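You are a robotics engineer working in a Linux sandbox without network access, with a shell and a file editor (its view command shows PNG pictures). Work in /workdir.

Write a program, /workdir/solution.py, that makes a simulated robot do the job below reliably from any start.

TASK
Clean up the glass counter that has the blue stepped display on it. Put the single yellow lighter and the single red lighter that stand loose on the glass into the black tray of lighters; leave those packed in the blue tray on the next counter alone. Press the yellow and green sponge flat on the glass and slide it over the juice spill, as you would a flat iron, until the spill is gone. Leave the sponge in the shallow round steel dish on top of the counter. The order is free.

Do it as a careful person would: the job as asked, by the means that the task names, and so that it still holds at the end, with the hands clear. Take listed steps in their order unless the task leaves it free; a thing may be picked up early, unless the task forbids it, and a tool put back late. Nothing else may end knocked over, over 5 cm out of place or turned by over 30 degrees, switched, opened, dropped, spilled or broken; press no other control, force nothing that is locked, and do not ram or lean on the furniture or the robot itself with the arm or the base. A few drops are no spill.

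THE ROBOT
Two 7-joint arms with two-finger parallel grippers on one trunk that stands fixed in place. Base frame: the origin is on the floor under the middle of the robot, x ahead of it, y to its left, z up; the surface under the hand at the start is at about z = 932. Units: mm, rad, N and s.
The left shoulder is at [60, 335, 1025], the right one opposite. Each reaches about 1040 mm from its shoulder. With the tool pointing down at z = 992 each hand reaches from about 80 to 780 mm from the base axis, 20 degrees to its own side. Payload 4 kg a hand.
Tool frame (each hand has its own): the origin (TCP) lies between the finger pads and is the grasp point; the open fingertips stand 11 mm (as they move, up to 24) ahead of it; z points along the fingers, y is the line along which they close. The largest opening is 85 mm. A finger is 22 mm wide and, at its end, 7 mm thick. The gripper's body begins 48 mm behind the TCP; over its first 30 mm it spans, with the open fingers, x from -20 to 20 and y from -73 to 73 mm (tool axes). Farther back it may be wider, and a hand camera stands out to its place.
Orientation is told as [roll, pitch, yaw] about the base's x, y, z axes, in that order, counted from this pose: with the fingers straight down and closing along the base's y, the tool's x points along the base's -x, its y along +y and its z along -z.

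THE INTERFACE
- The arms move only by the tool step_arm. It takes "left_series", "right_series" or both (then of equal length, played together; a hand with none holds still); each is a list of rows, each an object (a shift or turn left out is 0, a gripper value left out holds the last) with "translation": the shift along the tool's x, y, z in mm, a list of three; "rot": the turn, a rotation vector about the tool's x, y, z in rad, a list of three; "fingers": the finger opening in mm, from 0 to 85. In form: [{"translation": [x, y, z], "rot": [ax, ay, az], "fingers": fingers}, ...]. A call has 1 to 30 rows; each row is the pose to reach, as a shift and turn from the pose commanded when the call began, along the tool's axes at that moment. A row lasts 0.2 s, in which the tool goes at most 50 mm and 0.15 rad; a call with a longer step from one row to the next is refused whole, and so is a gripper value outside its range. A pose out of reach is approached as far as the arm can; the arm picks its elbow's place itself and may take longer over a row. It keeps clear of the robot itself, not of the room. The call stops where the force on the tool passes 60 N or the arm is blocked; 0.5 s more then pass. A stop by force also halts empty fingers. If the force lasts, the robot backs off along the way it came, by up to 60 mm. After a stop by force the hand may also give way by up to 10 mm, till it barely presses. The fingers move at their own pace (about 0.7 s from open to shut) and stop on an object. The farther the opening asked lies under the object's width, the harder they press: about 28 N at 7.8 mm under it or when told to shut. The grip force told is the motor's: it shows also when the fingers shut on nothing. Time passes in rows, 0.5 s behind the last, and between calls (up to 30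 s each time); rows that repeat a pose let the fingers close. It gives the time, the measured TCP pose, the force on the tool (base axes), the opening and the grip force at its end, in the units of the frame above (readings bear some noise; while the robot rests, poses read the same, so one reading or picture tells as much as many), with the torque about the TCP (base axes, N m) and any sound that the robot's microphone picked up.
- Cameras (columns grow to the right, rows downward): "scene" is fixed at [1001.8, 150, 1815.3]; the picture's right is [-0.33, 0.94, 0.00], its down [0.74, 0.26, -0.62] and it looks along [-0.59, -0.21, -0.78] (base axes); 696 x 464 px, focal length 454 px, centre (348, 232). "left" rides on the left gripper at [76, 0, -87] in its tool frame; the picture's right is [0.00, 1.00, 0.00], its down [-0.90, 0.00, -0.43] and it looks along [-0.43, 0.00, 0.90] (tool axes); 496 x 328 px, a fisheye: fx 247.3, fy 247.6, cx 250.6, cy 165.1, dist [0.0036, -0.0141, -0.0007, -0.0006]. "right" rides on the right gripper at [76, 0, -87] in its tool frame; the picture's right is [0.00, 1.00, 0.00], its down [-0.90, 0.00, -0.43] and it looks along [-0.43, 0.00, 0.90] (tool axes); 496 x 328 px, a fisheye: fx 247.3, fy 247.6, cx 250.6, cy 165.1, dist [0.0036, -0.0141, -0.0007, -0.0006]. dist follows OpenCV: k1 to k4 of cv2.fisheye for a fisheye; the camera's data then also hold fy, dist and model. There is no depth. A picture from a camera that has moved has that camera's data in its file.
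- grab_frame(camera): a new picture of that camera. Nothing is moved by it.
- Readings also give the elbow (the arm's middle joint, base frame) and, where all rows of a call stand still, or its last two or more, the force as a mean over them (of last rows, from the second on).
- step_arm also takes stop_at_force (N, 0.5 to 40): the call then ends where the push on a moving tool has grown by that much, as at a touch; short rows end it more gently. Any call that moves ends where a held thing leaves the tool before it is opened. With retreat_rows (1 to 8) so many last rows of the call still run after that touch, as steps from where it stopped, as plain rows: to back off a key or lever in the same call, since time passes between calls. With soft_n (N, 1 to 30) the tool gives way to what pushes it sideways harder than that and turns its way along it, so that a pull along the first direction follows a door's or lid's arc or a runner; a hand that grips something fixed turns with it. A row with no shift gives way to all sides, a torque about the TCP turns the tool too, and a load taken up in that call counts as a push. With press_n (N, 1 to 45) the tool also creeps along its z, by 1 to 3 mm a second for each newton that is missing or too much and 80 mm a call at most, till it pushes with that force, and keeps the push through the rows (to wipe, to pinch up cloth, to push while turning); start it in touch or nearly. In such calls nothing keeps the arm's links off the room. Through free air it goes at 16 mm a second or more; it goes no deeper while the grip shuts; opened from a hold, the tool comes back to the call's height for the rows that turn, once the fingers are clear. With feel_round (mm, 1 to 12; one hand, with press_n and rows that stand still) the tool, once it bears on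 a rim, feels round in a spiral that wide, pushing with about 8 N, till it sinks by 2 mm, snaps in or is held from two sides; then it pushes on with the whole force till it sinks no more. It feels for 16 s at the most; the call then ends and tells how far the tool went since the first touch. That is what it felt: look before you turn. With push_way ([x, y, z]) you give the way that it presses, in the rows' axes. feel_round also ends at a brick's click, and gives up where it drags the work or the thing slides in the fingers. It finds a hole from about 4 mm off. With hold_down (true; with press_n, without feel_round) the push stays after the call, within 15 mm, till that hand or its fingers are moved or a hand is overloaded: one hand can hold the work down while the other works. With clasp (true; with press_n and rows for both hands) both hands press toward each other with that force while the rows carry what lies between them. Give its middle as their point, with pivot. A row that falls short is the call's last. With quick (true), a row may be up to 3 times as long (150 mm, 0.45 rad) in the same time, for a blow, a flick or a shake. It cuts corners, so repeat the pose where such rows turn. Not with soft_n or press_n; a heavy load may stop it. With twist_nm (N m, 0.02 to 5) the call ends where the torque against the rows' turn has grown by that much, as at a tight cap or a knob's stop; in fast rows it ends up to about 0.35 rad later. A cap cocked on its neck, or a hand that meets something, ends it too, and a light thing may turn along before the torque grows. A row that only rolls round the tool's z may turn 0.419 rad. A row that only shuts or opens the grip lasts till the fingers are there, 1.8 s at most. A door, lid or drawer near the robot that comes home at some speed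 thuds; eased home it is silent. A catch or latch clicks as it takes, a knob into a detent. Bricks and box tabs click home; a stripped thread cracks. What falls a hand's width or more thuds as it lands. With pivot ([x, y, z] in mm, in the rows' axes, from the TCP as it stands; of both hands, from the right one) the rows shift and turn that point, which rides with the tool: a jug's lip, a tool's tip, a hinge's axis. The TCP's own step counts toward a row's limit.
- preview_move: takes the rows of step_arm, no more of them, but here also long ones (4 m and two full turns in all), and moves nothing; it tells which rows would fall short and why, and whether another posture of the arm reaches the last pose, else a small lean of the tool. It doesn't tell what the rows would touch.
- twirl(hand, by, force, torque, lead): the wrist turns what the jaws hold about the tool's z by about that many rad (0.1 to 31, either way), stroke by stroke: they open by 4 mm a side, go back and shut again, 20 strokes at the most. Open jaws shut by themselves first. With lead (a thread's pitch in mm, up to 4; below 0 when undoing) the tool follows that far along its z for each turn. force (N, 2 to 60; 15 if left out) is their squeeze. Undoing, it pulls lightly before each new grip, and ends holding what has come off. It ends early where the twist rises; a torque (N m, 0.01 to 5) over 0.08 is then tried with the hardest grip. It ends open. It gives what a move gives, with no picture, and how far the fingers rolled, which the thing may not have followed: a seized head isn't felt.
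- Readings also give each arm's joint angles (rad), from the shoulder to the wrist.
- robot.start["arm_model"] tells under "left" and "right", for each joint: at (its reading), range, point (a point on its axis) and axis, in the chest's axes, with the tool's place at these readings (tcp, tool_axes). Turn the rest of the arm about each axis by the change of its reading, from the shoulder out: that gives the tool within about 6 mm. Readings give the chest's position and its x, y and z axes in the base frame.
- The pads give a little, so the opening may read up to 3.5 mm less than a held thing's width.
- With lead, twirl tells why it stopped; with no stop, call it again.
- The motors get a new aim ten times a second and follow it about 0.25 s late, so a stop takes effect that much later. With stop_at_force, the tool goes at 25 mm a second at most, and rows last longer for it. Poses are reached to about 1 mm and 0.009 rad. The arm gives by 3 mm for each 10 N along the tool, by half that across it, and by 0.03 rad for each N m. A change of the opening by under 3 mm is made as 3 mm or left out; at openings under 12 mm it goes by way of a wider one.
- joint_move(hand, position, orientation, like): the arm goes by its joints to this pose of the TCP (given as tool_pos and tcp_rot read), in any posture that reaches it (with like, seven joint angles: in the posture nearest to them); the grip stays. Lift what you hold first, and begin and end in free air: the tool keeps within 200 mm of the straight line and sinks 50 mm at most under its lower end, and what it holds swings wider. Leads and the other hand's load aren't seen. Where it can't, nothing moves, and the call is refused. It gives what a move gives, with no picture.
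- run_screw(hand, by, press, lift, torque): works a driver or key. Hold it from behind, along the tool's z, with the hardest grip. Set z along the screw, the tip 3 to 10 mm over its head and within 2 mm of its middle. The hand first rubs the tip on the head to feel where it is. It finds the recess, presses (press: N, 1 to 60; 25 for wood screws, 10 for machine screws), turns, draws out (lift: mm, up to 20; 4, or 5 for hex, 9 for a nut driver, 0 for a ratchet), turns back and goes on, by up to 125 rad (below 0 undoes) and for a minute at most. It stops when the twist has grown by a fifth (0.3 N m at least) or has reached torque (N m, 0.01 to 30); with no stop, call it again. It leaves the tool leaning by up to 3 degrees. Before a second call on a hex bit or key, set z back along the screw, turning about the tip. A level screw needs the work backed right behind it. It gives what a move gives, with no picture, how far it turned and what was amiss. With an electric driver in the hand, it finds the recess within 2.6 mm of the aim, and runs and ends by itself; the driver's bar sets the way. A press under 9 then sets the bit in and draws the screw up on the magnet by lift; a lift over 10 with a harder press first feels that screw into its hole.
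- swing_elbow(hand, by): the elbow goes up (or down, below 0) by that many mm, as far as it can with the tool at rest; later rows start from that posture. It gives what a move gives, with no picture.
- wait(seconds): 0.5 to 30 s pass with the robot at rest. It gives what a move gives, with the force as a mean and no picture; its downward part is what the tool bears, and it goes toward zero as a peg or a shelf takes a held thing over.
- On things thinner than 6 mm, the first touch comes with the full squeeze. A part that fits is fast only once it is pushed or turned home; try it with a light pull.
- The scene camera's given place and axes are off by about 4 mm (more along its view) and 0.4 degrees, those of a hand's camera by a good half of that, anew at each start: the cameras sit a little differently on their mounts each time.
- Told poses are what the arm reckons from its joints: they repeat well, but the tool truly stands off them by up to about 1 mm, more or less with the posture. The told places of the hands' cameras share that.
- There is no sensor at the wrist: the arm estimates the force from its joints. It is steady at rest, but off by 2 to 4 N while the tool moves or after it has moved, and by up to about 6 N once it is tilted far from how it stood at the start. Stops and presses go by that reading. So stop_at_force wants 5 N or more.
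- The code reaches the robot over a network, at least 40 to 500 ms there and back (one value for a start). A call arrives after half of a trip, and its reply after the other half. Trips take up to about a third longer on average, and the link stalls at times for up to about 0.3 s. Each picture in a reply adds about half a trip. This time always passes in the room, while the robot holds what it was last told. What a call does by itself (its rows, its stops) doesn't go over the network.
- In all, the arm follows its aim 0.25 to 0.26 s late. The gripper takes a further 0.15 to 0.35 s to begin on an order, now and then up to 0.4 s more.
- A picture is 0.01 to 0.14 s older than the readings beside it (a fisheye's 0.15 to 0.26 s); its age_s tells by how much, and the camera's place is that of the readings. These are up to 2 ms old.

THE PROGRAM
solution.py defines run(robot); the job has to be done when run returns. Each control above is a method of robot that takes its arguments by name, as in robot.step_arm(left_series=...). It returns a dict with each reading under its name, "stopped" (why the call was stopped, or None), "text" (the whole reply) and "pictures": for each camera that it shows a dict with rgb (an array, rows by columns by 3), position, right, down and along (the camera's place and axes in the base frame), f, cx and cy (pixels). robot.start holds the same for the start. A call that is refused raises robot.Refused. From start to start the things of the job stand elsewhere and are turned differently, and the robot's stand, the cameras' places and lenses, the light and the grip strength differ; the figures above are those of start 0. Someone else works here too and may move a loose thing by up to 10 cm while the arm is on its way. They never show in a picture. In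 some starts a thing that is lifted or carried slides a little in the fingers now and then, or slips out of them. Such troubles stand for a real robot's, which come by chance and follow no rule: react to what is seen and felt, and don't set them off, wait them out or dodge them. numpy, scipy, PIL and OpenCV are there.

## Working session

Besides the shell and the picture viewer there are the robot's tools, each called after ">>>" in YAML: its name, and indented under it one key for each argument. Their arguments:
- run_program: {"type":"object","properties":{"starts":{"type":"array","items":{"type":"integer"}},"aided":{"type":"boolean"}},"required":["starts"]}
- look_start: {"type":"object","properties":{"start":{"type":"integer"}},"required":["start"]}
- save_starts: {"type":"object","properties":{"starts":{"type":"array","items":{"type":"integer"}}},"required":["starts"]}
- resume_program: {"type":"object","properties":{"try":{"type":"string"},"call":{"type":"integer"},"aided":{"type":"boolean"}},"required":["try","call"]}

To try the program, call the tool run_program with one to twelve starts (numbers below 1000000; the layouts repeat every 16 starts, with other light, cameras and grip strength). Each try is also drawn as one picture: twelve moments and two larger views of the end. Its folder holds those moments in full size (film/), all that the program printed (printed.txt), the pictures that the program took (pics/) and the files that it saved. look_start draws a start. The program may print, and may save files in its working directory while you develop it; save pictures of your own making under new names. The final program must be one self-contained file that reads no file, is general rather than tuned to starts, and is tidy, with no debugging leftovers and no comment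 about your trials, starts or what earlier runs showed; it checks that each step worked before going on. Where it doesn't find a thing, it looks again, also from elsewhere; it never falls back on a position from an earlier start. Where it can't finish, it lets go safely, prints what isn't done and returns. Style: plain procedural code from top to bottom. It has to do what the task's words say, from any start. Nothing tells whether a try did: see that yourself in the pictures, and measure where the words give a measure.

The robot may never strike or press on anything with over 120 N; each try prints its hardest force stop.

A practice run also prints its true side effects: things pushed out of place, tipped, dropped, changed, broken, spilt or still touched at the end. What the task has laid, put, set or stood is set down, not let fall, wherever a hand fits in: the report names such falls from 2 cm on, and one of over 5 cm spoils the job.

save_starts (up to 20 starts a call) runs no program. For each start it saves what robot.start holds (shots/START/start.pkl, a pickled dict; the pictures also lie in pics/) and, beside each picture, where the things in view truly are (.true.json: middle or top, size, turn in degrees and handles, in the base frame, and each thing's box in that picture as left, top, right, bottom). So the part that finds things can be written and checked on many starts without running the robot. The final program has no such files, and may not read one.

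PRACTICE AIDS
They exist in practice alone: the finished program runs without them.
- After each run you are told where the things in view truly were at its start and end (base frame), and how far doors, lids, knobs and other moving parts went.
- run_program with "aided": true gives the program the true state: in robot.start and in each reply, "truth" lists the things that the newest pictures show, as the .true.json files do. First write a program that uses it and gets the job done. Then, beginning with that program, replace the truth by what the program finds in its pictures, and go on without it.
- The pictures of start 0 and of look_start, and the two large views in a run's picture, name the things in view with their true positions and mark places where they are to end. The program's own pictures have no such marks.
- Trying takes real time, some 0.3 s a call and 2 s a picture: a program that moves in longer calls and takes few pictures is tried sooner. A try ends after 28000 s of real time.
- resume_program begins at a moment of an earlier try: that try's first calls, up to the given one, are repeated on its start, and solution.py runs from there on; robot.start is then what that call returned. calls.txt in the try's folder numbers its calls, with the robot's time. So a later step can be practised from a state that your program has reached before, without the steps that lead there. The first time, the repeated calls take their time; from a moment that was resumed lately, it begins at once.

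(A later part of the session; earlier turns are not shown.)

>>> run_program:
  starts: [2,5,8,9,10,11,12,13]
  aided: true

```text
start 2: the program ran to its end; ended at 430 s after 165 calls; force stops 0; side effects: none; picture: runs/012_start2/film.png
truly, at the start (base frame, mm): lighter middle [564.0, 274.0, 981.0], turned -35.0 degrees; black lighter tray top [790.0, 190.0, 946.0], turned -172.0 degrees; lighter middle [598.0, 337.0, 981.0], turned -55.0 degrees; sponge middle [400.0, -250.0, 958.0]; used ashtray top [401.0, -49.0, 946.0], turned 67.0 degrees; used steel ashtray middle [401.0, -49.0, 956.0], turned 67.0 degrees; pouch pack middle [511.0, 655.0, 1069.0], turned -85.0 degrees; pouch pack middle [518.0, 597.0, 1069.0], turned -85.0 degrees; pouch pack middle [446.0, 649.0, 984.0], turned -84.0 degrees; pouch pack middle [452.0, 591.0, 984.0], turned -84.0 degrees; pouch pack middle [523.0, 539.0, 1069.0], turned -85.0 degrees; pouch pack middle [456.0, 533.0, 984.0], turned -85.0 degrees; pouch pack middle [579.0, 661.0, 1154.0], turned -85.0 degrees; rolling paper box middle [619.0, -123.0, 981.0], turned -85.0 degrees; pouch pack middle [583.0, 603.0, 1154.0], turned -85.0 degrees; rolling paper box middle [619.0, -123.0, 955.0], turned -88.0 degrees
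truly, at the end (base frame, mm): lighter middle [724.0, 145.0, 985.0], turned 8.0 degrees; black lighter tray top [790.0, 190.0, 946.0], turned -172.0 degrees; lighter middle [704.0, 211.0, 985.0], turned -122.0 degrees; sponge middle [394.0, -49.0, 976.0]; used ashtray top [401.0, -49.0, 946.0], turned 67.0 degrees; pouch pack middle [523.0, 539.0, 1069.0], turned -85.0 degrees; pouch pack middle [456.0, 533.0, 984.0], turned -85.0 degrees; pouch pack middle [518.0, 597.0, 1069.0], turned -85.0 degrees; pouch pack middle [452.0, 591.0, 984.0], turned -84.0 degrees; pouch pack middle [583.0, 603.0, 1154.0], turned -85.0 degrees; used steel ashtray middle [401.0, -49.0, 956.0], turned 67.0 degrees; rolling paper box middle [597.0, -326.0, 955.0], turned -83.0 degrees; pouch pack middle [511.0, 655.0, 1069.0], turned -85.0 degrees; pouch pack middle [446.0, 649.0, 984.0], turned -84.0 degrees; glass taster middle [562.0, -619.0, 1041.0], turned -75.0 degrees; blue counter display middle [555.0, 594.0, 1117.0], turned -85.0 degrees
Done: put the yellow lighter into the tray
Done: put the red lighter into the tray
Done: wipe the spill away
Done: leave the sponge in the dish
cpu 28 t 430.1 pictures 31

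start 5: the program ran to its end; ended at 440 s after 172 calls; force stops 0; side effects: none; picture: runs/012_start5/film.png
truly, at the start (base frame, mm): lighter middle [496.0, 202.0, 972.0], turned -38.0 degrees; lighter middle [534.0, 263.0, 972.0], turned -58.0 degrees; sponge middle [307.0, -236.0, 949.0]; used ashtray top [314.0, -101.0, 937.0], turned 95.0 degrees; used steel ashtray middle [314.0, -101.0, 948.0], turned 95.0 degrees; rolling paper box middle [528.0, -197.0, 972.0], turned -88.0 degrees; rolling paper box middle [528.0, -197.0, 946.0], turned -92.0 degrees; rolling paper box middle [531.0, 33.0, 972.0], turned -88.0 degrees; rolling paper box middle [531.0, 33.0, 946.0], turned -84.0 degrees; pouch pack middle [470.0, 469.0, 1060.0], turned -88.0 degrees; rolling paper box middle [494.0, -398.0, 946.0], turned -86.0 degrees; pouch pack middle [536.0, 471.0, 1145.0], turned -89.0 degrees; pouch pack middle [403.0, 467.0, 975.0], turned -88.0 degrees; lighter middle [695.0, -167.0, 976.0], turned 89.0 degrees; lighter middle [695.0, -135.0, 976.0], turned 89.0 degrees; lighter middle [694.0, -198.0, 976.0], turned 89.0 degrees
truly, at the end (base frame, mm): lighter middle [669.0, -81.0, 976.0], turned -2.0 degrees; black lighter tray top [695.0, -151.0, 937.0], turned 89.0 degrees; lighter middle [665.0, -141.0, 976.0], turned -92.0 degrees; sponge middle [307.0, -102.0, 967.0]; used ashtray top [314.0, -101.0, 937.0], turned 95.0 degrees; pouch pack middle [470.0, 469.0, 1060.0], turned -88.0 degrees; pouch pack middle [403.0, 467.0, 975.0], turned -88.0 degrees; pouch pack middle [468.0, 528.0, 1060.0], turned -88.0 degrees; pouch pack middle [534.0, 530.0, 1145.0], turned -89.0 degrees; pouch pack middle [403.0, 526.0, 975.0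], turned -88.0 degrees; pouch pack middle [465.0, 586.0, 1060.0], turned -88.0 degrees; rolling paper box middle [494.0, -398.0, 946.0], turned -86.0 degrees; blue counter display middle [506.0, 523.0, 1108.0], turned -88.0 degrees; used steel ashtray middle [314.0, -101.0, 948.0], turned 95.0 degrees; pouch pack middle [533.0, 588.0, 1145.0], turned -88.0 degrees; pouch pack middle [400.0, 584.0, 975.0], turned -88.0 degrees
Done: put the yellow lighter into the tray
Done: put the red lighter into the tray
Done: wipe the spill away
Done: leave the sponge in the dish
cpu 22 t 439.7 pictures 31

start 8: the program ran to its end; ended at 415 s after 163 calls; force stops 0; side effects: none; picture: runs/012_start8/film.png
truly, at the start (base frame, mm): lighter middle [567.0, 204.0, 978.0], turned -40.0 degrees; black lighter tray top [769.0, 47.0, 943.0], turned 69.0 degrees; lighter middle [607.0, 264.0, 978.0], turned -60.0 degrees; sponge middle [369.0, -365.0, 955.0]; used ashtray top [383.0, -80.0, 943.0], turned -86.0 degrees; used steel ashtray middle [383.0, -80.0, 953.0], turned -86.0 degrees; rolling paper box middle [588.0, -196.0, 978.0], turned -90.0 degrees; rolling paper box middle [588.0, -196.0, 952.0], turned -93.0 degrees; rolling paper box middle [598.0, 34.0, 978.0], turned -90.0 degrees; rolling paper box middle [598.0, 34.0, 952.0], turned -85.0 degrees; rolling paper box middle [549.0, -396.0, 952.0], turned -88.0 degrees; lighter middle [742.0, -27.0, 982.0], turned 69.0 degrees; lighter middle [753.0, 2.0, 982.0], turned 69.0 degrees; pouch pack middle [549.0, 472.0, 1066.0], turned -90.0 degrees; pouch pack middle [482.0, 472.0, 981.0], turned -90.0 degrees; lighter middle [764.0, 32.0, 982.0], turned 69.0 degrees
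truly, at the end (base frame, mm): lighter middle [747.0, 65.0, 982.0], turned -20.0 degrees; black lighter tray top [770.0, 47.0, 943.0], turned 69.0 degrees; lighter middle [719.0, 0.0, 982.0], turned -111.0 degrees; sponge middle [376.0, -81.0, 973.0]; used ashtray top [384.0, -81.0, 943.0], turned -86.0 degrees; pouch pack middle [549.0, 472.0, 1066.0], turned -90.0 degrees; pouch pack middle [482.0, 472.0, 981.0], turned -90.0 degrees; pouch pack middle [483.0, 530.0, 981.0], turned -89.0 degrees; rolling paper box middle [549.0, -396.0, 952.0], turned -88.0 degrees; used steel ashtray middle [384.0, -81.0, 953.0], turned -86.0 degrees; rolling paper box middle [588.0, -196.0, 978.0], turned -90.0 degrees; blue counter display middle [586.0, 524.0, 1114.0], turned -90.0 degrees; rolling paper box middle [588.0, -196.0, 952.0], turned -93.0 degrees; glass taster middle [489.0, -685.0, 1038.0], turned -80.0 degrees
Done: put the yellow lighter into the tray
Done: put the red lighter into the tray
Done: wipe the spill away
Done: leave the sponge in the dish
cpu 24 t 414.7 pictures 31

start 9: the program ran to its end; ended at 396 s after 166 calls; force stops 0; side effects: none; picture: runs/012_start9/film.png
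truly, at the start (base frame, mm): lighter middle [533.0, 129.0, 974.0], turned -43.0 degrees; black lighter tray top [699.0, -85.0, 938.0], turned 93.0 degrees; lighter middle [576.0, 187.0, 974.0], turned -63.0 degrees; sponge middle [358.0, -282.0, 950.0]; used ashtray top [368.0, -138.0, 938.0], turned -47.0 degrees; used steel ashtray middle [368.0, -138.0, 949.0], turned -47.0 degrees; rolling paper box middle [530.0, -271.0, 973.0], turned -94.0 degrees; rolling paper box middle [530.0, -271.0, 947.0], turned -97.0 degrees; rolling paper box middle [553.0, -42.0, 973.0], turned -93.0 degrees; rolling paper box middle [553.0, -42.0, 947.0], turned -89.0 degrees; rolling paper box middle [479.0, -469.0, 947.0], turned -91.0 degrees; lighter middle [703.0, -164.0, 978.0], turned 93.0 degrees; lighter middle [701.0, -132.0, 978.0], turned 93.0 degrees; lighter middle [700.0, -100.0, 978.0], turned 93.0 degrees; pouch pack middle [531.0, 398.0, 1061.0], turned -93.0 degrees; lighter middle [698.0, -69.0, 978.0], turned 93.0 degrees
truly, at the end (base frame, mm): lighter middle [674.0, -107.0, 978.0], turned 3.0 degrees; black lighter tray top [699.0, -85.0, 938.0], turned 93.0 degrees; lighter middle [665.0, -37.0, 978.0], turned -87.0 degrees; sponge middle [363.0, -139.0, 968.0]; used ashtray top [370.0, -138.0, 938.0], turned -47.0 degrees; used steel ashtray middle [370.0, -138.0, 949.0], turned -47.0 degrees; rolling paper box middle [530.0, -271.0, 973.0], turned -94.0 degrees; rolling paper box middle [479.0, -469.0, 947.0], turned -91.0 degrees; rolling paper box middle [530.0, -271.0, 947.0], turned -97.0 degrees; blue counter display middle [571.0, 448.0, 1109.0], turned -93.0 degrees
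Done: put the yellow lighter into the tray
Done: put the red lighter into the tray
Done: wipe the spill away
Done: leave the sponge in the dish
cpu 23 t 396.1 pictures 31

start 10: the program ran to its end; ended at 434 s after 169 calls; force stops 0; side effects: none; picture: runs/012_start10/film.png
truly, at the start (base frame, mm): lighter middle [528.0, 281.0, 976.0], turned -33.0 degrees; black lighter tray top [754.0, 39.0, 941.0], turned -69.0 degrees; lighter middle [561.0, 346.0, 976.0], turned -53.0 degrees; sponge middle [378.0, -252.0, 953.0]; used ashtray top [368.0, -13.0, 941.0], turned 53.0 degrees; used steel ashtray middle [368.0, -13.0, 951.0], turned 53.0 degrees; rolling paper box middle [594.0, -114.0, 976.0], turned -84.0 degrees; rolling paper box middle [594.0, -114.0, 950.0], turned -87.0 degrees; rolling paper box middle [577.0, 116.0, 976.0], turned -84.0 degrees; rolling paper box middle [577.0, 116.0, 950.0], turned -79.0 degrees; rolling paper box middle [577.0, -317.0, 950.0], turned -82.0 degrees; pouch pack middle [480.0, 546.0, 1064.0], turned -84.0 degrees; lighter middle [737.0, 83.0, 980.0], turned -69.0 degrees; lighter middle [749.0, 54.0, 980.0], turned -69.0 degrees; lighter middle [726.0, 113.0, 980.0], turned -69.0 degrees; lighter middle [760.0, 24.0, 980.0], turned -69.0 degrees
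truly, at the end (base frame, mm): lighter middle [719.0, 57.0, 980.0], turned 21.0 degrees; black lighter tray top [754.0, 39.0, 941.0], turned -69.0 degrees; lighter middle [734.0, 8.0, 980.0], turned -74.0 degrees; sponge middle [361.0, -13.0, 971.0]; used ashtray top [369.0, -13.0, 941.0], turned 53.0 degrees; pouch pack middle [480.0, 546.0, 1064.0], turned -84.0 degrees; pouch pack middle [413.0, 538.0, 979.0], turned -83.0 degrees; pouch pack middle [473.0, 603.0, 1064.0], turned -83.0 degrees; pouch pack middle [408.0, 596.0, 979.0], turned -83.0 degrees; rolling paper box middle [577.0, -317.0, 950.0], turned -82.0 degrees; pouch pack middle [465.0, 661.0, 1064.0], turned -83.0 degrees; blue counter display middle [511.0, 602.0, 1112.0], turned -83.0 degrees; pouch pack middle [400.0, 654.0, 979.0], turned -83.0 degrees; glass taster middle [549.0, -612.0, 1036.0], turned -73.0 degrees; used steel ashtray middle [369.0, -13.0, 951.0], turned 53.0 degrees; glass taster middle [578.0, -603.0, 1036.0], turned -73.0 degrees
Done: put the yellow lighter into the tray
Done: put the red lighter into the tray
Done: wipe the spill away
Done: leave the sponge in the dish
cpu 24 t 433.5 pictures 31

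start 11: the program ran to its end; ended at 429 s after 171 calls; force stops 0; side effects: none; picture: runs/012_start11/film.png
truly, at the start (base frame, mm): lighter middle [523.0, 194.0, 980.0], turned -46.0 degrees; black lighter tray top [695.0, -203.0, 944.0], turned -145.0 degrees; lighter middle [569.0, 250.0, 980.0], turned -66.0 degrees; sponge middle [272.0, -414.0, 956.0]; used ashtray top [294.0, -172.0, 944.0], turned -137.0 degrees; rolling paper box middle [502.0, -206.0, 979.0], turned -96.0 degrees; rolling paper box middle [502.0, -206.0, 953.0], turned -99.0 degrees; used steel ashtray middle [294.0, -172.0, 955.0], turned -137.0 degrees; pouch pack middle [539.0, 521.0, 1067.0], turned -96.0 degrees; pouch pack middle [474.0, 527.0, 982.0], turned -95.0 degrees; pouch pack middle [544.0, 579.0, 1067.0], turned -96.0 degrees; pouch pack middle [479.0, 585.0, 982.0], turned -95.0 degrees; pouch pack middle [533.0, 463.0, 1067.0], turned -96.0 degrees; pouch pack middle [467.0, 469.0, 982.0], turned -96.0 degrees; lighter middle [631.0, -249.0, 984.0], turned -145.0 degrees; rolling paper box middle [442.0, -400.0, 953.0], turned -94.0 degrees
truly, at the end (base frame, mm): lighter middle [695.0, -172.0, 984.0], turned -55.0 degrees; black lighter tray top [696.0, -203.0, 944.0], turned -145.0 degrees; lighter middle [637.0, -208.0, 984.0], turned -146.0 degrees; sponge middle [287.0, -172.0, 975.0]; used ashtray top [294.0, -173.0, 944.0], turned -137.0 degrees; used steel ashtray middle [294.0, -173.0, 955.0], turned -137.0 degrees; rolling paper box middle [442.0, -400.0, 953.0], turned -94.0 degrees; rolling paper box middle [502.0, -206.0, 979.0], turned -96.0 degrees; rolling paper box middle [502.0, -206.0, 953.0], turned -99.0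 degrees; glass taster middle [352.0, -682.0, 1039.0], turned -86.0 degrees; glass taster middle [382.0, -680.0, 1039.0], turned -86.0 degrees; glass taster middle [412.0, -678.0, 1039.0], turned -86.0 degrees; blue counter display middle [576.0, 511.0, 1115.0], turned -96.0 degrees; glass taster middle [354.0, -709.0, 1039.0], turned -86.0 degrees; glass taster middle [384.0, -707.0, 1039.0], turned -86.0 degrees; rolling paper box middle [643.0, -401.0, 1005.0], turned -94.0 degrees
Done: put the yellow lighter into the tray
Done: put the red lighter into the tray
Done: wipe the spill away
Done: leave the sponge in the dish
cpu 26 t 428.7 pictures 31

start 12: the program ran to its end; ended at 454 s after 166 calls; force stops 0; side effects: none; picture: runs/012_start12/film.png
truly, at the start (base frame, mm): lighter middle [562.0, 150.0, 976.0], turned -46.0 degrees; black lighter tray top [768.0, -50.0, 941.0], turned 75.0 degrees; lighter middle [609.0, 205.0, 976.0], turned -66.0 degrees; sponge middle [410.0, -214.0, 953.0]; used ashtray top [398.0, -76.0, 941.0], turned -38.0 degrees; used steel ashtray middle [398.0, -76.0, 951.0], turned -38.0 degrees; rolling paper box middle [538.0, -250.0, 976.0], turned -97.0 degrees; pouch pack middle [521.0, 541.0, 979.0], turned -96.0 degrees; pouch pack middle [586.0, 534.0, 1064.0], turned -96.0 degrees; pouch pack middle [516.0, 483.0, 979.0], turned -96.0 degrees; rolling paper box middle [538.0, -250.0, 950.0], turned -100.0 degrees; pouch pack middle [581.0, 476.0, 1064.0], turned -96.0 degrees; rolling paper box middle [573.0, -23.0, 976.0], turned -96.0 degrees; pouch pack middle [508.0, 425.0, 979.0], turned -96.0 degrees; pouch pack middle [575.0, 418.0, 1064.0], turned -97.0 degrees; rolling paper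 box middle [573.0, -23.0, 950.0], turned -92.0 degrees
truly, at the end (base frame, mm): lighter middle [756.0, 4.0, 980.0], turned -15.0 degrees; black lighter tray top [768.0, -50.0, 941.0], turned 75.0 degrees; lighter middle [731.0, -73.0, 980.0], turned -104.0 degrees; sponge middle [390.0, -77.0, 971.0]; used ashtray top [398.0, -77.0, 941.0], turned -39.0 degrees; pouch pack middle [575.0, 418.0, 1064.0], turned -97.0 degrees; pouch pack middle [508.0, 425.0, 979.0], turned -96.0 degrees; rolling paper box middle [476.0, -444.0, 950.0], turned -95.0 degrees; rolling paper box middle [538.0, -250.0, 976.0], turned -97.0 degrees; pouch pack middle [581.0, 476.0, 1064.0], turned -96.0 degrees; pouch pack middle [516.0, 483.0, 979.0], turned -96.0 degrees; pouch pack middle [641.0, 410.0, 1149.0], turned -97.0 degrees; rolling paper box middle [538.0, -250.0, 950.0], turned -100.0 degrees; used steel ashtray middle [398.0, -77.0, 951.0], turned -39.0 degrees; pouch pack middle [646.0, 469.0, 1149.0], turned -97.0 degrees; pouch pack middle [586.0, 534.0, 1064.0], turned -96.0 degrees
Done: put the yellow lighter into the tray
Done: put the red lighter into the tray
Done: wipe the spill away
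Done: leave the sponge in the dish
cpu 19 t 453.9 pictures 31

start 13: the program ran to its end; ended at 442 s after 165 calls; force stops 0; side effects: none; picture: runs/012_start13/film.png
truly, at the start (base frame, mm): lighter middle [569.0, 176.0, 983.0], turned -40.0 degrees; black lighter tray top [782.0, -110.0, 948.0], turned 43.0 degrees; lighter middle [608.0, 236.0, 983.0], turned -60.0 degrees; sponge middle [401.0, -501.0, 960.0]; used ashtray top [441.0, -131.0, 948.0], turned -19.0 degrees; used steel ashtray middle [441.0, -131.0, 958.0], turned -19.0 degrees; pouch pack middle [483.0, 560.0, 986.0], turned -89.0 degrees; pouch pack middle [484.0, 502.0, 986.0], turned -89.0 degrees; pouch pack middle [548.0, 560.0, 1071.0], turned -90.0 degrees; rolling paper box middle [591.0, -224.0, 983.0], turned -90.0 degrees; pouch pack middle [550.0, 502.0, 1071.0], turned -89.0 degrees; pouch pack middle [483.0, 443.0, 986.0], turned -90.0 degrees; rolling paper box middle [591.0, -224.0, 957.0], turned -93.0 degrees; pouch pack middle [550.0, 444.0, 1071.0], turned -90.0 degrees; pouch pack middle [615.0, 561.0, 1156.0], turned -90.0 degrees; pouch pack middle [615.0, 503.0, 1156.0], turned -90.0 degrees
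truly, at the end (base frame, mm): lighter middle [755.0, -98.0, 987.0], turned -47.0 degrees; black lighter tray top [782.0, -110.0, 948.0], turned 43.0 degrees; lighter middle [716.0, -129.0, 987.0], turned -138.0 degrees; sponge middle [435.0, -132.0, 978.0]; used ashtray top [442.0, -131.0, 948.0], turned -18.0 degrees; pouch pack middle [550.0, 444.0, 1071.0], turned -90.0 degrees; pouch pack middle [483.0, 443.0, 986.0], turned -90.0 degrees; pouch pack middle [550.0, 502.0, 1071.0], turned -89.0 degrees; pouch pack middle [484.0, 502.0, 986.0], turned -89.0 degrees; pouch pack middle [616.0, 444.0, 1156.0], turned -90.0 degrees; used steel ashtray middle [442.0, -131.0, 958.0], turned -18.0 degrees; pouch pack middle [615.0, 503.0, 1156.0], turned -90.0 degrees; pouch pack middle [548.0, 560.0, 1071.0], turned -90.0 degrees; pouch pack middle [483.0, 560.0, 986.0], turned -89.0 degrees; rolling paper box middle [552.0, -424.0, 957.0], turned -88.0 degrees; rolling paper box middle [591.0, -224.0, 983.0], turned -90.0 degrees
Done: put the yellow lighter into the tray
Done: put the red lighter into the tray
Done: wipe the spill away
Done: leave the sponge in the dish
cpu 24 t 441.4 pictures 31
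```

```bash
cd /workdir && ls && wc -l src/*.py dev/*.py && cat src/a_head.py
```

```text
dev
pics
runs
shots
solution.py
src
start0
  109 src/a_head.py
  336 src/b_see.py
  248 src/c_move.py
  471 src/d_job.py
    7 dev/build.py
   43 dev/calib.py
   35 dev/cam.py
   18 dev/col.py
    9 dev/data.py
   10 dev/ed.py
   44 dev/lib0.py
   37 dev/lib1.py
   16 dev/montage.py
   35 dev/off.py
   13 dev/off2.py
   19 dev/t1.py
    9 dev/t2.py
   23 dev/t3.py
   23 dev/t4.py
   17 dev/t5.py
   20 dev/t6.py
   15 dev/t7.py
   14 dev/t8.py
   10 dev/t9.py
   15 dev/tile.py
    2 dev/trace.py
   55 dev/trace_run.py
   25 dev/x1.py
   17 dev/x2.py
 1695 total
"""Clean up the glass counter: wipe the juice, leave the sponge in the dish, put the lighters away.

The right hand wipes, the left hand carries the lighters. Things are found by fitting their
outlines to several pictures at once, which tells them from the goods that show through the glass.
Lengths are in mm and angles in rad; a pose is a pair (position, matrix of axes) in the base frame.
"""
import itertools

import cv2
import numpy as np
from scipy import ndimage, optimize
from scipy.spatial.transform import Rotation

DEG = np.pi / 180
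UP = np.array([0.0, 0.0, 1.0])

SHOULDER = {"left": np.array([60.0, 335.0, 1025.0]), "right": np.array([60.0, -335.0, 1025.0])}
UPPER_ARM, FOREARM, WRIST_TO_TCP = 421.0, 314.0, 310.0
WRIST_BEND = 1.95
OPEN = 85.0
LENS_SHIFT = -1.7, -1.1  # from the told centre of a hand camera's picture to its true one, in pixels

# Tool poses from which the hands look over the counter: x, y, z, heading and lean in degrees.
LOOKOUTS = {"right": [(300, y, 1170, 0, 22) for y in (-440, -250, -60, 130)],
            "left": [(290, 340, 1200, 0, 33), (390, 240, 1200, 0, 48), (380, 90, 1200, -10, 45),
                     (520, -40, 1180, -15, 48), (520, 150, 1180, 0, 48)]}

ROUGH_GLASS_HEIGHT = 932.0
SPONGE_LENGTH, SPONGE_WIDTH, SPONGE_HEIGHT = 92.0, 62.0, 32.0
DISH_RADIUS, DISH_HEIGHT = 53.0, 29.0
TRAY_LENGTH, TRAY_WIDTH, TRAY_HEIGHT, TRAY_FLOOR, TRAY_WALL = 200.0, 100.0, 50.0, 4.0, 5.0
LIGHTER_WIDTH, LIGHTER_THICKNESS, LIGHTER_BODY, LIGHTER_HEIGHT = 24.0, 12.0, 62.0, 79.0
LIGHTERS = "yellow", "red"

GRIP_DEPTH = 12.0                     # how far ahead of the TCP a lighter is held
TAKING, LETTING_GO = 46.0, 8.0        # the opening to take a lighter, and how much wider to let it go
OVER_TRAY = 70.0                      # how far over its place a lighter waits for the last look at the tray
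RAISING_LEAN = -35 * DEG              # the lean that takes a lying lighter so that it can be stood up
SPONGE_GRIP, SQUEEZED = 14.0, 28.0    # how far ahead of the TCP the sponge is held, and at what opening
WIPING_HEADING, WIPING_LEAN = 20 * DEG, 20 * DEG  # the hand leans over the flat sponge, to reach farther
WIPING_FORCE, WIPING_STEP = 7.0, 12.0
ATTEMPTS = 8

# The space that a held thing takes up on the tool's +y side: low corner, high corner.
LOAD_BLOCKS = {"sponge": [(-54, 0, -10), (50, 35, 50)], **dict.fromkeys(LIGHTERS, [(-45, 0, -10), (20, 12, 56)])}

now = {}    # the robot's latest readings
held = {}   # the name of what each hand holds
world = {}  # what has been found out about the counter


# ---------------------------------------------------------------- geometry

def wrap(angle, period=2 * np.pi):
    return (angle + period / 2) % period - period / 2


def level(angle):
    """The level unit vector with that bearing."""
    return np.array([np.cos(angle), np.sin(angle), 0.0])


def bearing(vector):
    return np.arctan2(vector[1], vector[0])


def turned(rotation_vector):
    return Rotation.from_rotvec(rotation_vector).as_matrix()


def over_glass(point, height=0.0):
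    return np.array([point[0], point[1], world["glass"] + height])


def apart(a, b):
    """The level distance between two points."""
    return np.hypot(a[0] - b[0], a[1] - b[1])


def placed(points, pose):
    return pose[0] + points @ pose[1].T


def grid(xs, ys, zs):
    return np.stack(np.meshgrid(xs, ys, zs, indexing="ij"), -1).astype(float)


def slab(length, width, bottom, top, rounding=0.0):
    """The corner points of an upright block with rounded upright edges."""
    angles = (np.arange(4)[:, None] * 90 + [1, 30, 60, 89]).ravel() * DEG
    out = np.column_stack([np.cos(angles), np.sin(angles)])
    rim = np.sign(out) * [length / 2 - rounding, width / 2 - rounding] + out * rounding
    return np.unique([(x, y, z) for x, y in rim for z in (bottom, top)], axis=0)


def ramp(value, zero, one):
    return np.clip((value - zero) / (one - zero), 0, 1)


def climb(score, start, steps):
    """The nearest peak of score, as (argument, value)."""
    simplex = np.vstack([np.zeros(len(steps)), np.eye(len(steps))])
    best = optimize.minimize(lambda k: -score(start + k * steps), simplex[0], method="Nelder-Mead",
                             options={"initial_simplex": simplex, "xatol": 0.05, "fatol": 1e-3,
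                                      "maxfev": 70 * len(steps)})
    return start + best.x * steps, -best.fun
```

```bash
cd /workdir && cat src/b_see.py
```

```text
# ---------------------------------------------------------------- pictures

def project(view, points):
    """The pixels (column, row) at which the view shows these points."""
    x, y, z = np.moveaxis((points - view["position"]) @ view["axes"], -1, 0)
    if view.get("model") == "fisheye":
        out = np.hypot(x, y) + 1e-9
        angle = np.minimum(np.arctan2(out, z), 1.5)
        scale = angle * np.polyval([*view["dist"][::-1], 1.0], angle ** 2) / out
    else:
        scale = 1 / np.maximum(z, 1.0)
    return np.stack([view["cx"] + view["f"] * x * scale,
                     view["cy"] + view.get("fy", view["f"]) * y * scale], -1)


def sample(image, pixels):
    """The image's values at these pixels; NaN beyond its edge."""
    return ndimage.map_coordinates(image, [pixels[..., 1], pixels[..., 0]], order=1, cval=np.nan)


def fingertip(opening):
    """How far the fingertips stand ahead of the TCP."""
    return np.sqrt(57.0 ** 2 - (opening / 2 - 5.5) ** 2) - 33.0


def blind_pixels(view):
    """Where a hand camera sees only its own gripper, what that holds, or the rim of its lens."""
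    rows, columns = np.indices(view["rgb"].shape[:2])
    blind = np.zeros(rows.shape, np.uint8)
    if view["camera"] == "scene":
        return blind > 0
    gap, tip = view["opening"] / 2, fingertip(view["opening"])
    for side in (1, -1):
        pad = grid([-12, 12], [gap - 1.5, gap + 10], [tip - 38, tip + 1.5])
        joint = grid([-14, 16], [gap - 1, gap + 27], [tip - 50, tip - 32])
        root = grid([-20, 22], [6, 74], [-80, -48])
        palm = grid([-20, 22], [-40, 40], [-80, -58])
        parts = [[pad], [joint, root], [palm]]
        if view["load"] == "sponge":
            parts.append([grid(*np.transpose(LOAD_BLOCKS["sponge"]))])
        elif view["load"]:
            parts.append([pad, pad * [1, 0, 1]])
        for part in parts:
            points = placed(np.reshape(part, (-1, 3)) * [1, side, 1], view["tool"])
            cv2.fillConvexPoly(blind, cv2.convexHull(np.int32(project(view, points))), 1)
    return (blind > 0) | (np.hypot(columns - view["cx"], rows - view["cy"]) > 1.04 * view["f"])


def layer(view, name):
    """How surely, from 0 to 1, each pixel has the named colour; NaN where the camera is blind."""
    if "hsv" not in view:
        balanced = np.float32(view["rgb"] * world["gains"][view["camera"]])
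        hue, saturation, value = cv2.split(
            cv2.cvtColor(cv2.GaussianBlur(balanced, (0, 0), 0.7), cv2.COLOR_RGB2HSV))
        view["blind"] = blind_pixels(view)
        view["hsv"] = hue, saturation, value / np.percentile(value[~view["blind"]], 65)
    hue, saturation, value = view["hsv"]

    def tinted(middle, spread, strength, brightness):
        return (ramp(abs(wrap(hue - middle, 360)), spread + 3, spread - 3)
                * ramp(saturation, strength - 0.1, strength + 0.1)
                * ramp(value, 0.7 * brightness, brightness))

    rules = {"red": lambda: tinted(-3, 19, 0.55, 0.4),
             "yellow": lambda: tinted(50, 15, 0.47, 0.5),
             "green": lambda: tinted(130, 32, 0.33, 0.15),
             "blue": lambda: tinted(218, 30, 0.22, 0.25),
             "lime": lambda: tinted(90, 45, 0.45, 0.6),
             "teal": lambda: ndimage.grey_closing(tinted(176, 26, 0.22, 0.15), 9),
             "peach": lambda: ndimage.grey_closing(tinted(29, 14, 0.13, 1.1), 9),
             "juice": lambda: tinted(21, 19, 0.27, 0.4),
             "sponge": lambda: np.maximum(tinted(110, 52, 0.33, 0.15), tinted(50, 18, 0.45, 0.3)),
             "black": lambda: ramp(value, 0.4, 0.2),
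             "dark": lambda: ramp(value, 0.85, 0.15),
             "light": lambda: np.log(value + 0.15),
             "warmth": lambda: saturation * value / (value + 0.3) * np.cos((hue - 25) * DEG)}
    if name not in view:
        view[name] = np.where(view["blind"], np.nan, rules[name]())
    return view[name]


def white_balance(views):
    """Channel gains that turn the near-grey parts of these pictures grey."""
    pixels = np.concatenate([view["rgb"][::4, ::4].reshape(-1, 3) for view in views]).astype(float)
    pixels = pixels[(pixels.max(1) > 50) & (pixels.max(1) < 245)]
    gains = np.ones(3)
    for share in (70, 50, 35):
        tint = np.ptp(pixels * gains, axis=1) / (pixels * gains).max(1)
        grey = pixels[tint <= np.percentile(tint, share)]
        gains = grey.mean() / grey.mean(0)
    return gains


def mount_error(views):
    """How far a hand camera sits from its told place, in tool axes, by the edges of the pads."""
    grey = np.mean([view["rgb"].mean(2) for view in views], 0)
    grey = ndimage.gaussian_filter(np.minimum(grey, 90), 0.6)
    lens = dict(views[0],
                position=np.mean([(v["position"] - v["tool"][0]) @ v["tool"][1] for v in views], 0),
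                axes=np.mean([v["tool"][1].T @ v["axes"] for v in views], 0))
    gap, tip = lens["opening"] / 2, fingertip(lens["opening"])
    points, outward = [], []
    for side in (1, -1):
        corners = np.array([[11, gap + 7, tip], [11, gap, tip], [-11, gap, tip], [-11, gap, tip - 37]])
        corners[:, 1] *= side
        for a, b in zip(corners, corners[1:]):
            along = project(lens, b) - project(lens, a)
            points += [a + (b - a) * share for share in np.linspace(0.15, 0.85, 10)]
            outward += [side * np.array([-along[1], along[0]]) / np.linalg.norm(along)] * 10

    def sharpness(error):
        pixels = project(lens, np.array(points) - error[..., None, :])
        return (sample(grey, pixels + outward) - sample(grey, pixels - outward)).mean(-1)

    errors = grid(*[np.arange(-10, 10.1, 0.8)] * 3).reshape(-1, 3)
    return climb(sharpness, errors[np.argmax(sharpness(errors))], np.full(3, 0.4))[0]


# ---------------------------------------------------------------- finding things

def agreement(views, name, points, least=2, unseen=0.0):
    """The share of the views that show the colour at each point, where enough of them see it."""
    values = np.array([sample(layer(view, name), project(view, points)) for view in views])
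    seen = np.isfinite(values).sum(0)
    return np.where(seen >= min(least, len(views)), np.nansum(values, 0) / np.maximum(seen, 1), unseen)


def counter_grid(spacing, heights):
    """Points over the part of the counter that the hands can reach."""
    return grid(np.arange(180, 950, spacing), np.arange(-680, 680, spacing),
                world["glass"] + np.array(heights))


def lumps(views, name, spacing, heights, most=6):
    """The largest clusters of points above the glass that have this colour in every view."""
    points = counter_grid(spacing, heights)
    labels, count = ndimage.label(agreement(views, name, points) > 0.72)
    sizes = np.bincount(labels.ravel(), minlength=count + 1)[1:]
    return [points[labels == k + 1] for k in np.argsort(-sizes)[:most] if sizes[k] >= 8]


def hull_outline(points):
    """For a convex solid, a function that gives its outline as seen from an eye."""
    def outline(eye):
        ahead = -eye / np.linalg.norm(eye)
        rays = points - eye
        flat = rays @ np.linalg.svd(ahead[None])[2][1:].T / (rays @ ahead)[:, None]
        return points[cv2.convexHull(np.float32(flat), returnPoints=False)[:, 0]]
    return outline


def lighter_outline(eye):
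    """The outline of what shows of a lighter's oval body, whose top lies under its head."""
    half = np.array([LIGHTER_WIDTH - 1.5, LIGHTER_THICKNESS - 1.5, LIGHTER_BODY]) / 2
    arc = np.array([level(bearing(eye / half) + turn) for turn in np.linspace(-90, 90, 9) * DEG])
    foot = arc[::-1] if eye[2] > -half[2] else -arc
    return np.vstack([arc + UP, foot - UP]) * half


def outline_contrast(view, name, outline, pose, band):
    """How well an outline parts the colour from its surroundings, and how much of it is in view."""
    corners = placed(outline((view["position"] - pose[0]) @ pose[1]), pose)
    corners = np.vstack([corners, corners[0]])
    run = np.r_[0, np.cumsum(np.linalg.norm(np.diff(project(view, corners), axis=0), axis=1))]
    stops = np.linspace(0, run[-1], 72, endpoint=False)
    pixels = project(view, np.column_stack([np.interp(stops, run, axis) for axis in corners.T]))
    along = np.roll(pixels, -1, 0) - np.roll(pixels, 1, 0)
    outward = along[:, ::-1] * [1, -1] / (np.linalg.norm(along, axis=1, keepdims=True) + 1e-9)
    outward *= np.sign(np.sum(outward * (pixels - pixels.mean(0))))
    reach = max(2.5, band * view["f"] / np.linalg.norm(pose[0] - view["position"]))
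    offsets = reach * np.array([-0.25, -0.6, -1.0, 0.25, 0.6, 1.0])[:, None, None]
    values = sample(layer(view, name), pixels + offsets * outward)
    contrast = (values[:3] - values[3:]).mean(0)
    return np.nansum(contrast) / len(contrast), np.isfinite(contrast).mean()


def match(views, shape, pose, band):
    """How well a shape fits the views at that pose, up to 1."""
    contrast, seen = np.sum([outline_contrast(view, name, outline, pose, band)
                             for view in views for name, outline in shape["parts"]], 0)
    return contrast / (seen + 0.15 * len(shape["parts"]))


def fit(views, shape, pose, free, bands):
    """Fit a pose to the views; free lists which of x, y, z and the turns about them may change."""
    def changed(change):
        full = np.zeros(6)
        full[free] = change
        return pose[0] + full[:3], turned(full[3:] / shape["radius"]) @ pose[1]

    for band in bands:
        pose = changed(climb(lambda change: match(views, shape, changed(change), band),
                             np.zeros(len(free)), np.full(len(free), 0.7 * band))[0])
    return match(views, shape, pose, 1.5 * bands[-1]), pose


SLIDING, RISING, TUMBLING = [0, 1, 5], [0, 1, 2, 5], [0, 1, 2, 3, 4, 5]
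SPONGE = {"radius": 40, "parts": [
    ("green", hull_outline(slab(SPONGE_LENGTH, SPONGE_WIDTH, 9, SPONGE_HEIGHT / 2, 6))),
    ("sponge", hull_outline(slab(SPONGE_LENGTH, SPONGE_WIDTH, -SPONGE_HEIGHT / 2, SPONGE_HEIGHT / 2, 6)))]}
TRAY = {"radius": 70, "parts": [
    (name, hull_outline(slab(TRAY_LENGTH - 2, TRAY_WIDTH - 2, 0, TRAY_HEIGHT - 2))) for name in ("black", "dark")]}


def lighter_shape(colour, radius=12):
    return {"radius": radius, "parts": [(colour, lighter_outline)]}


def best_of(fits, least):
    """The pose of the best fit, or None if it isn't good enough."""
    quality, pose = max(fits, key=lambda entry: entry[0], default=(0, None))
    trace("quality", round(quality, 2), sorted({round(float(f[0]), 2) for f in fits})[-2:-5:-1])  #DEV
    return pose if quality > least else None


def long_way(points):
    """The bearing in which a cluster of points is longest."""
    return bearing(np.linalg.eigh(np.cov(points[:, :2].T))[1][:, 1])


def find_sponge(views, free):
    """The pose of the sponge's middle, with x along its length and z out of its green side."""
    lies = [(16, 0)] + [(34, 0), (16, 180), (31, 90), (31, -90)] * (free == TUMBLING)
    rough = [fit(views, SPONGE, (over_glass(lump.mean(0), height),
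                                 turned(long_way(lump) * UP) @ turned([roll * DEG, 0, 0])), SLIDING, [12])
             for lump in lumps(views, "sponge", 6, [20, 32, 44, 56]) for height, roll in lies]
    rough.sort(key=lambda entry: -entry[0])
    return best_of([fit(views, SPONGE, pose, free, [8, 4]) for _, pose in rough[:2]], 0.5)


def row_shows(views, tray):
    """How clearly a row of metal heads stands out between black lanes, up to 1."""
    heads = grid(np.linspace(-79, 79, 6), [0], [TRAY_FLOOR + LIGHTER_HEIGHT - 4])
    lanes = grid(np.linspace(-80, 80, 9), [-36, 36], [TRAY_HEIGHT / 2])
    lanes, heads = (agreement(views, "black", placed(points, tray), 1, np.nan) for points in (lanes, heads))
    return np.nan_to_num(lanes, nan=0.7).mean() - np.nan_to_num(heads, nan=0.5).mean()


def find_tray(views, near=None):
    """The pose of the middle of the black tray's underside, with x along its length."""
    starts = [(over_glass(lump.mean(0)), turned((long_way(lump) + turn) * UP))
              for lump in lumps(views, "black", 8, [10, 28, 46], 4) if len(lump) > 150
              for turn in (0, -0.7, 0.7)]
    fits = [fit(views, TRAY, pose, SLIDING, [30, 10, 4]) for pose in starts]
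    if near is not None:
        fits.append(fit(views, TRAY, near, SLIDING, [10, 4]))
        fits = [entry for entry in fits if apart(entry[1][0], near[0]) < 150]
    return best_of([((quality + row_shows(views, pose)) / 2, pose) for quality, pose in fits], 0.38)


def head_shows(views, lighter):
    """How strongly all views show one and the same pattern where a lying lighter's head would be."""
    head = placed(grid(np.arange(-12, 13, 2), [0], LIGHTER_BODY / 2 + np.arange(2, 19, 2)), lighter) + 3 * UP
    patterns = [sample(layer(view, "light"), project(view, head)) for view in views]
    patterns = [pattern - pattern.mean() for pattern in patterns if np.isfinite(pattern).all()]
    return np.mean([np.mean(a * b) for a, b in itertools.combinations(patterns, 2)] or 0)


def find_lighter(views, colour):
    """The pose of the middle of a lighter's coloured body, with x along its width and z toward its head."""
    tall = world["goods"][world["goods"][:, 2] > world["glass"] + 110]
    fits = []
    for lump in lumps(views, colour, 4, np.arange(4, 112, 6), 8):
        if np.ptp(lump, axis=0).max() > 100 or np.any(apart(tall.T, lump.mean(0)) < 15):
            continue
        for yaw in (0, 60, 120):
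            pose = over_glass(lump.mean(0), LIGHTER_BODY / 2), turned(yaw * DEG * UP)
            fits.append(fit(views, lighter_shape(colour), pose, SLIDING, [6, 2.5]))
        pose = lump.mean(0), turned((long_way(lump) + np.pi / 2) * UP) @ turned([np.pi / 2, 0, 0])
        quality, (middle, axes) = fit(views, lighter_shape(colour, 25), pose, RISING, [6, 2.5])
        trace("ends", quality, [round(1000 * head_shows(views, (middle, axes * [s, 1, s]))) for s in (1, -1)]) if quality > 0.35 else 0  #DEV
        fits.append((quality - 0.05, max((middle, axes), (middle, axes * [-1, 1, -1]),
                                         key=lambda lying: head_shows(views, lying))))
    return best_of(fits, 0.33)


def rim_strength(views, centres, blur):
    """How much of an edge the views show all round the rim of a dish at each centre, up to 1."""
    outward = np.array([level(angle) for angle in np.arange(0, 360, 9) * DEG])
    total = weight = 0
    for view in views:
        light = layer(view, "light")
        slopes = [ndimage.gaussian_filter(light, blur, order=order, truncate=2.5) * blur
                  for order in ((0, 1), (1, 0))]
        pixels = project(view, centres[..., None, :] + DISH_RADIUS * outward)
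        along = np.roll(pixels, 1, -2) - np.roll(pixels, -1, -2)
        along /= np.linalg.norm(along, axis=-1, keepdims=True) + 1e-9
        right, down = (sample(slope, pixels) for slope in slopes)
        edge = abs(right * along[..., 1] - down * along[..., 0])
        edge = np.tanh(15 * (edge - 2 * abs(right * along[..., 0] + down * along[..., 1])))
        total = total + np.nansum(np.maximum(edge, 0), -1)
        weight = weight + np.isfinite(edge).sum(-1)
    return total / (weight + 0.3 * len(outward))


def find_dish(views, near=None, within=130):
    """The point of the glass under the middle of the steel dish."""
    centres = counter_grid(4, [DISH_HEIGHT]).reshape(-1, 3)
    if near is not None:
        centres = centres[apart(centres.T, near) < within]
    centre = centres[np.argmax(rim_strength(views, centres, 1.5))]
    centres = centre + grid(np.arange(-5, 5.1, 0.5), np.arange(-5, 5.1, 0.5), [0]).reshape(-1, 3)
    strength = rim_strength(views, centres, 1.0)
    return best_of([(strength.max(), over_glass(centres[np.argmax(strength)]))], 0.3)


def juice_patches(views):
    """Patches of the glass that look juice-coloured from every side, as (sharpness, points).

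    Only what lies flat on the glass has its edge in the same place in all views.
    """
    points = counter_grid(2, [0])[:, :, 0]
    share = ndimage.gaussian_filter(agreement(views, "juice", points), 1.0)
    labels, count = ndimage.label(ndimage.binary_opening(share > 0.62, iterations=2))
    patches = []
    for k in range(1, count + 1):
        patch = ndimage.binary_fill_holes(labels == k)
        around = ndimage.binary_dilation(patch, iterations=7) & ~ndimage.binary_dilation(patch, iterations=2)
        patches.append((share[patch].mean() - share[around].mean(), points[patch]))
    return patches


def find_goods(views):
    """Points on the outside of the display and of the boxes that stand on the glass."""
    heights = np.arange(16, 370, 12)
    points = counter_grid(10, heights)
    tops = np.zeros(points.shape[:2])
    for name, lowest, highest in (("blue", 60, 352), ("lime", 100, 148), ("teal", 40, 52), ("peach", 40, 52)):
        base = agreement(views, name, points[:, :, heights <= lowest]).mean(2)
        base = ndimage.binary_opening(base > 0.68, np.ones((3, 3)))
        columns = agreement(views, name, points[base][:, heights <= highest], 1, 1.0)
        tops[base] = np.maximum(tops[base], heights[np.argmax(np.cumsum(columns - 0.55, 1), 1)])
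    filled = heights <= tops[..., None]
    return points[filled & ~ndimage.binary_erosion(filled, border_value=1)]
```

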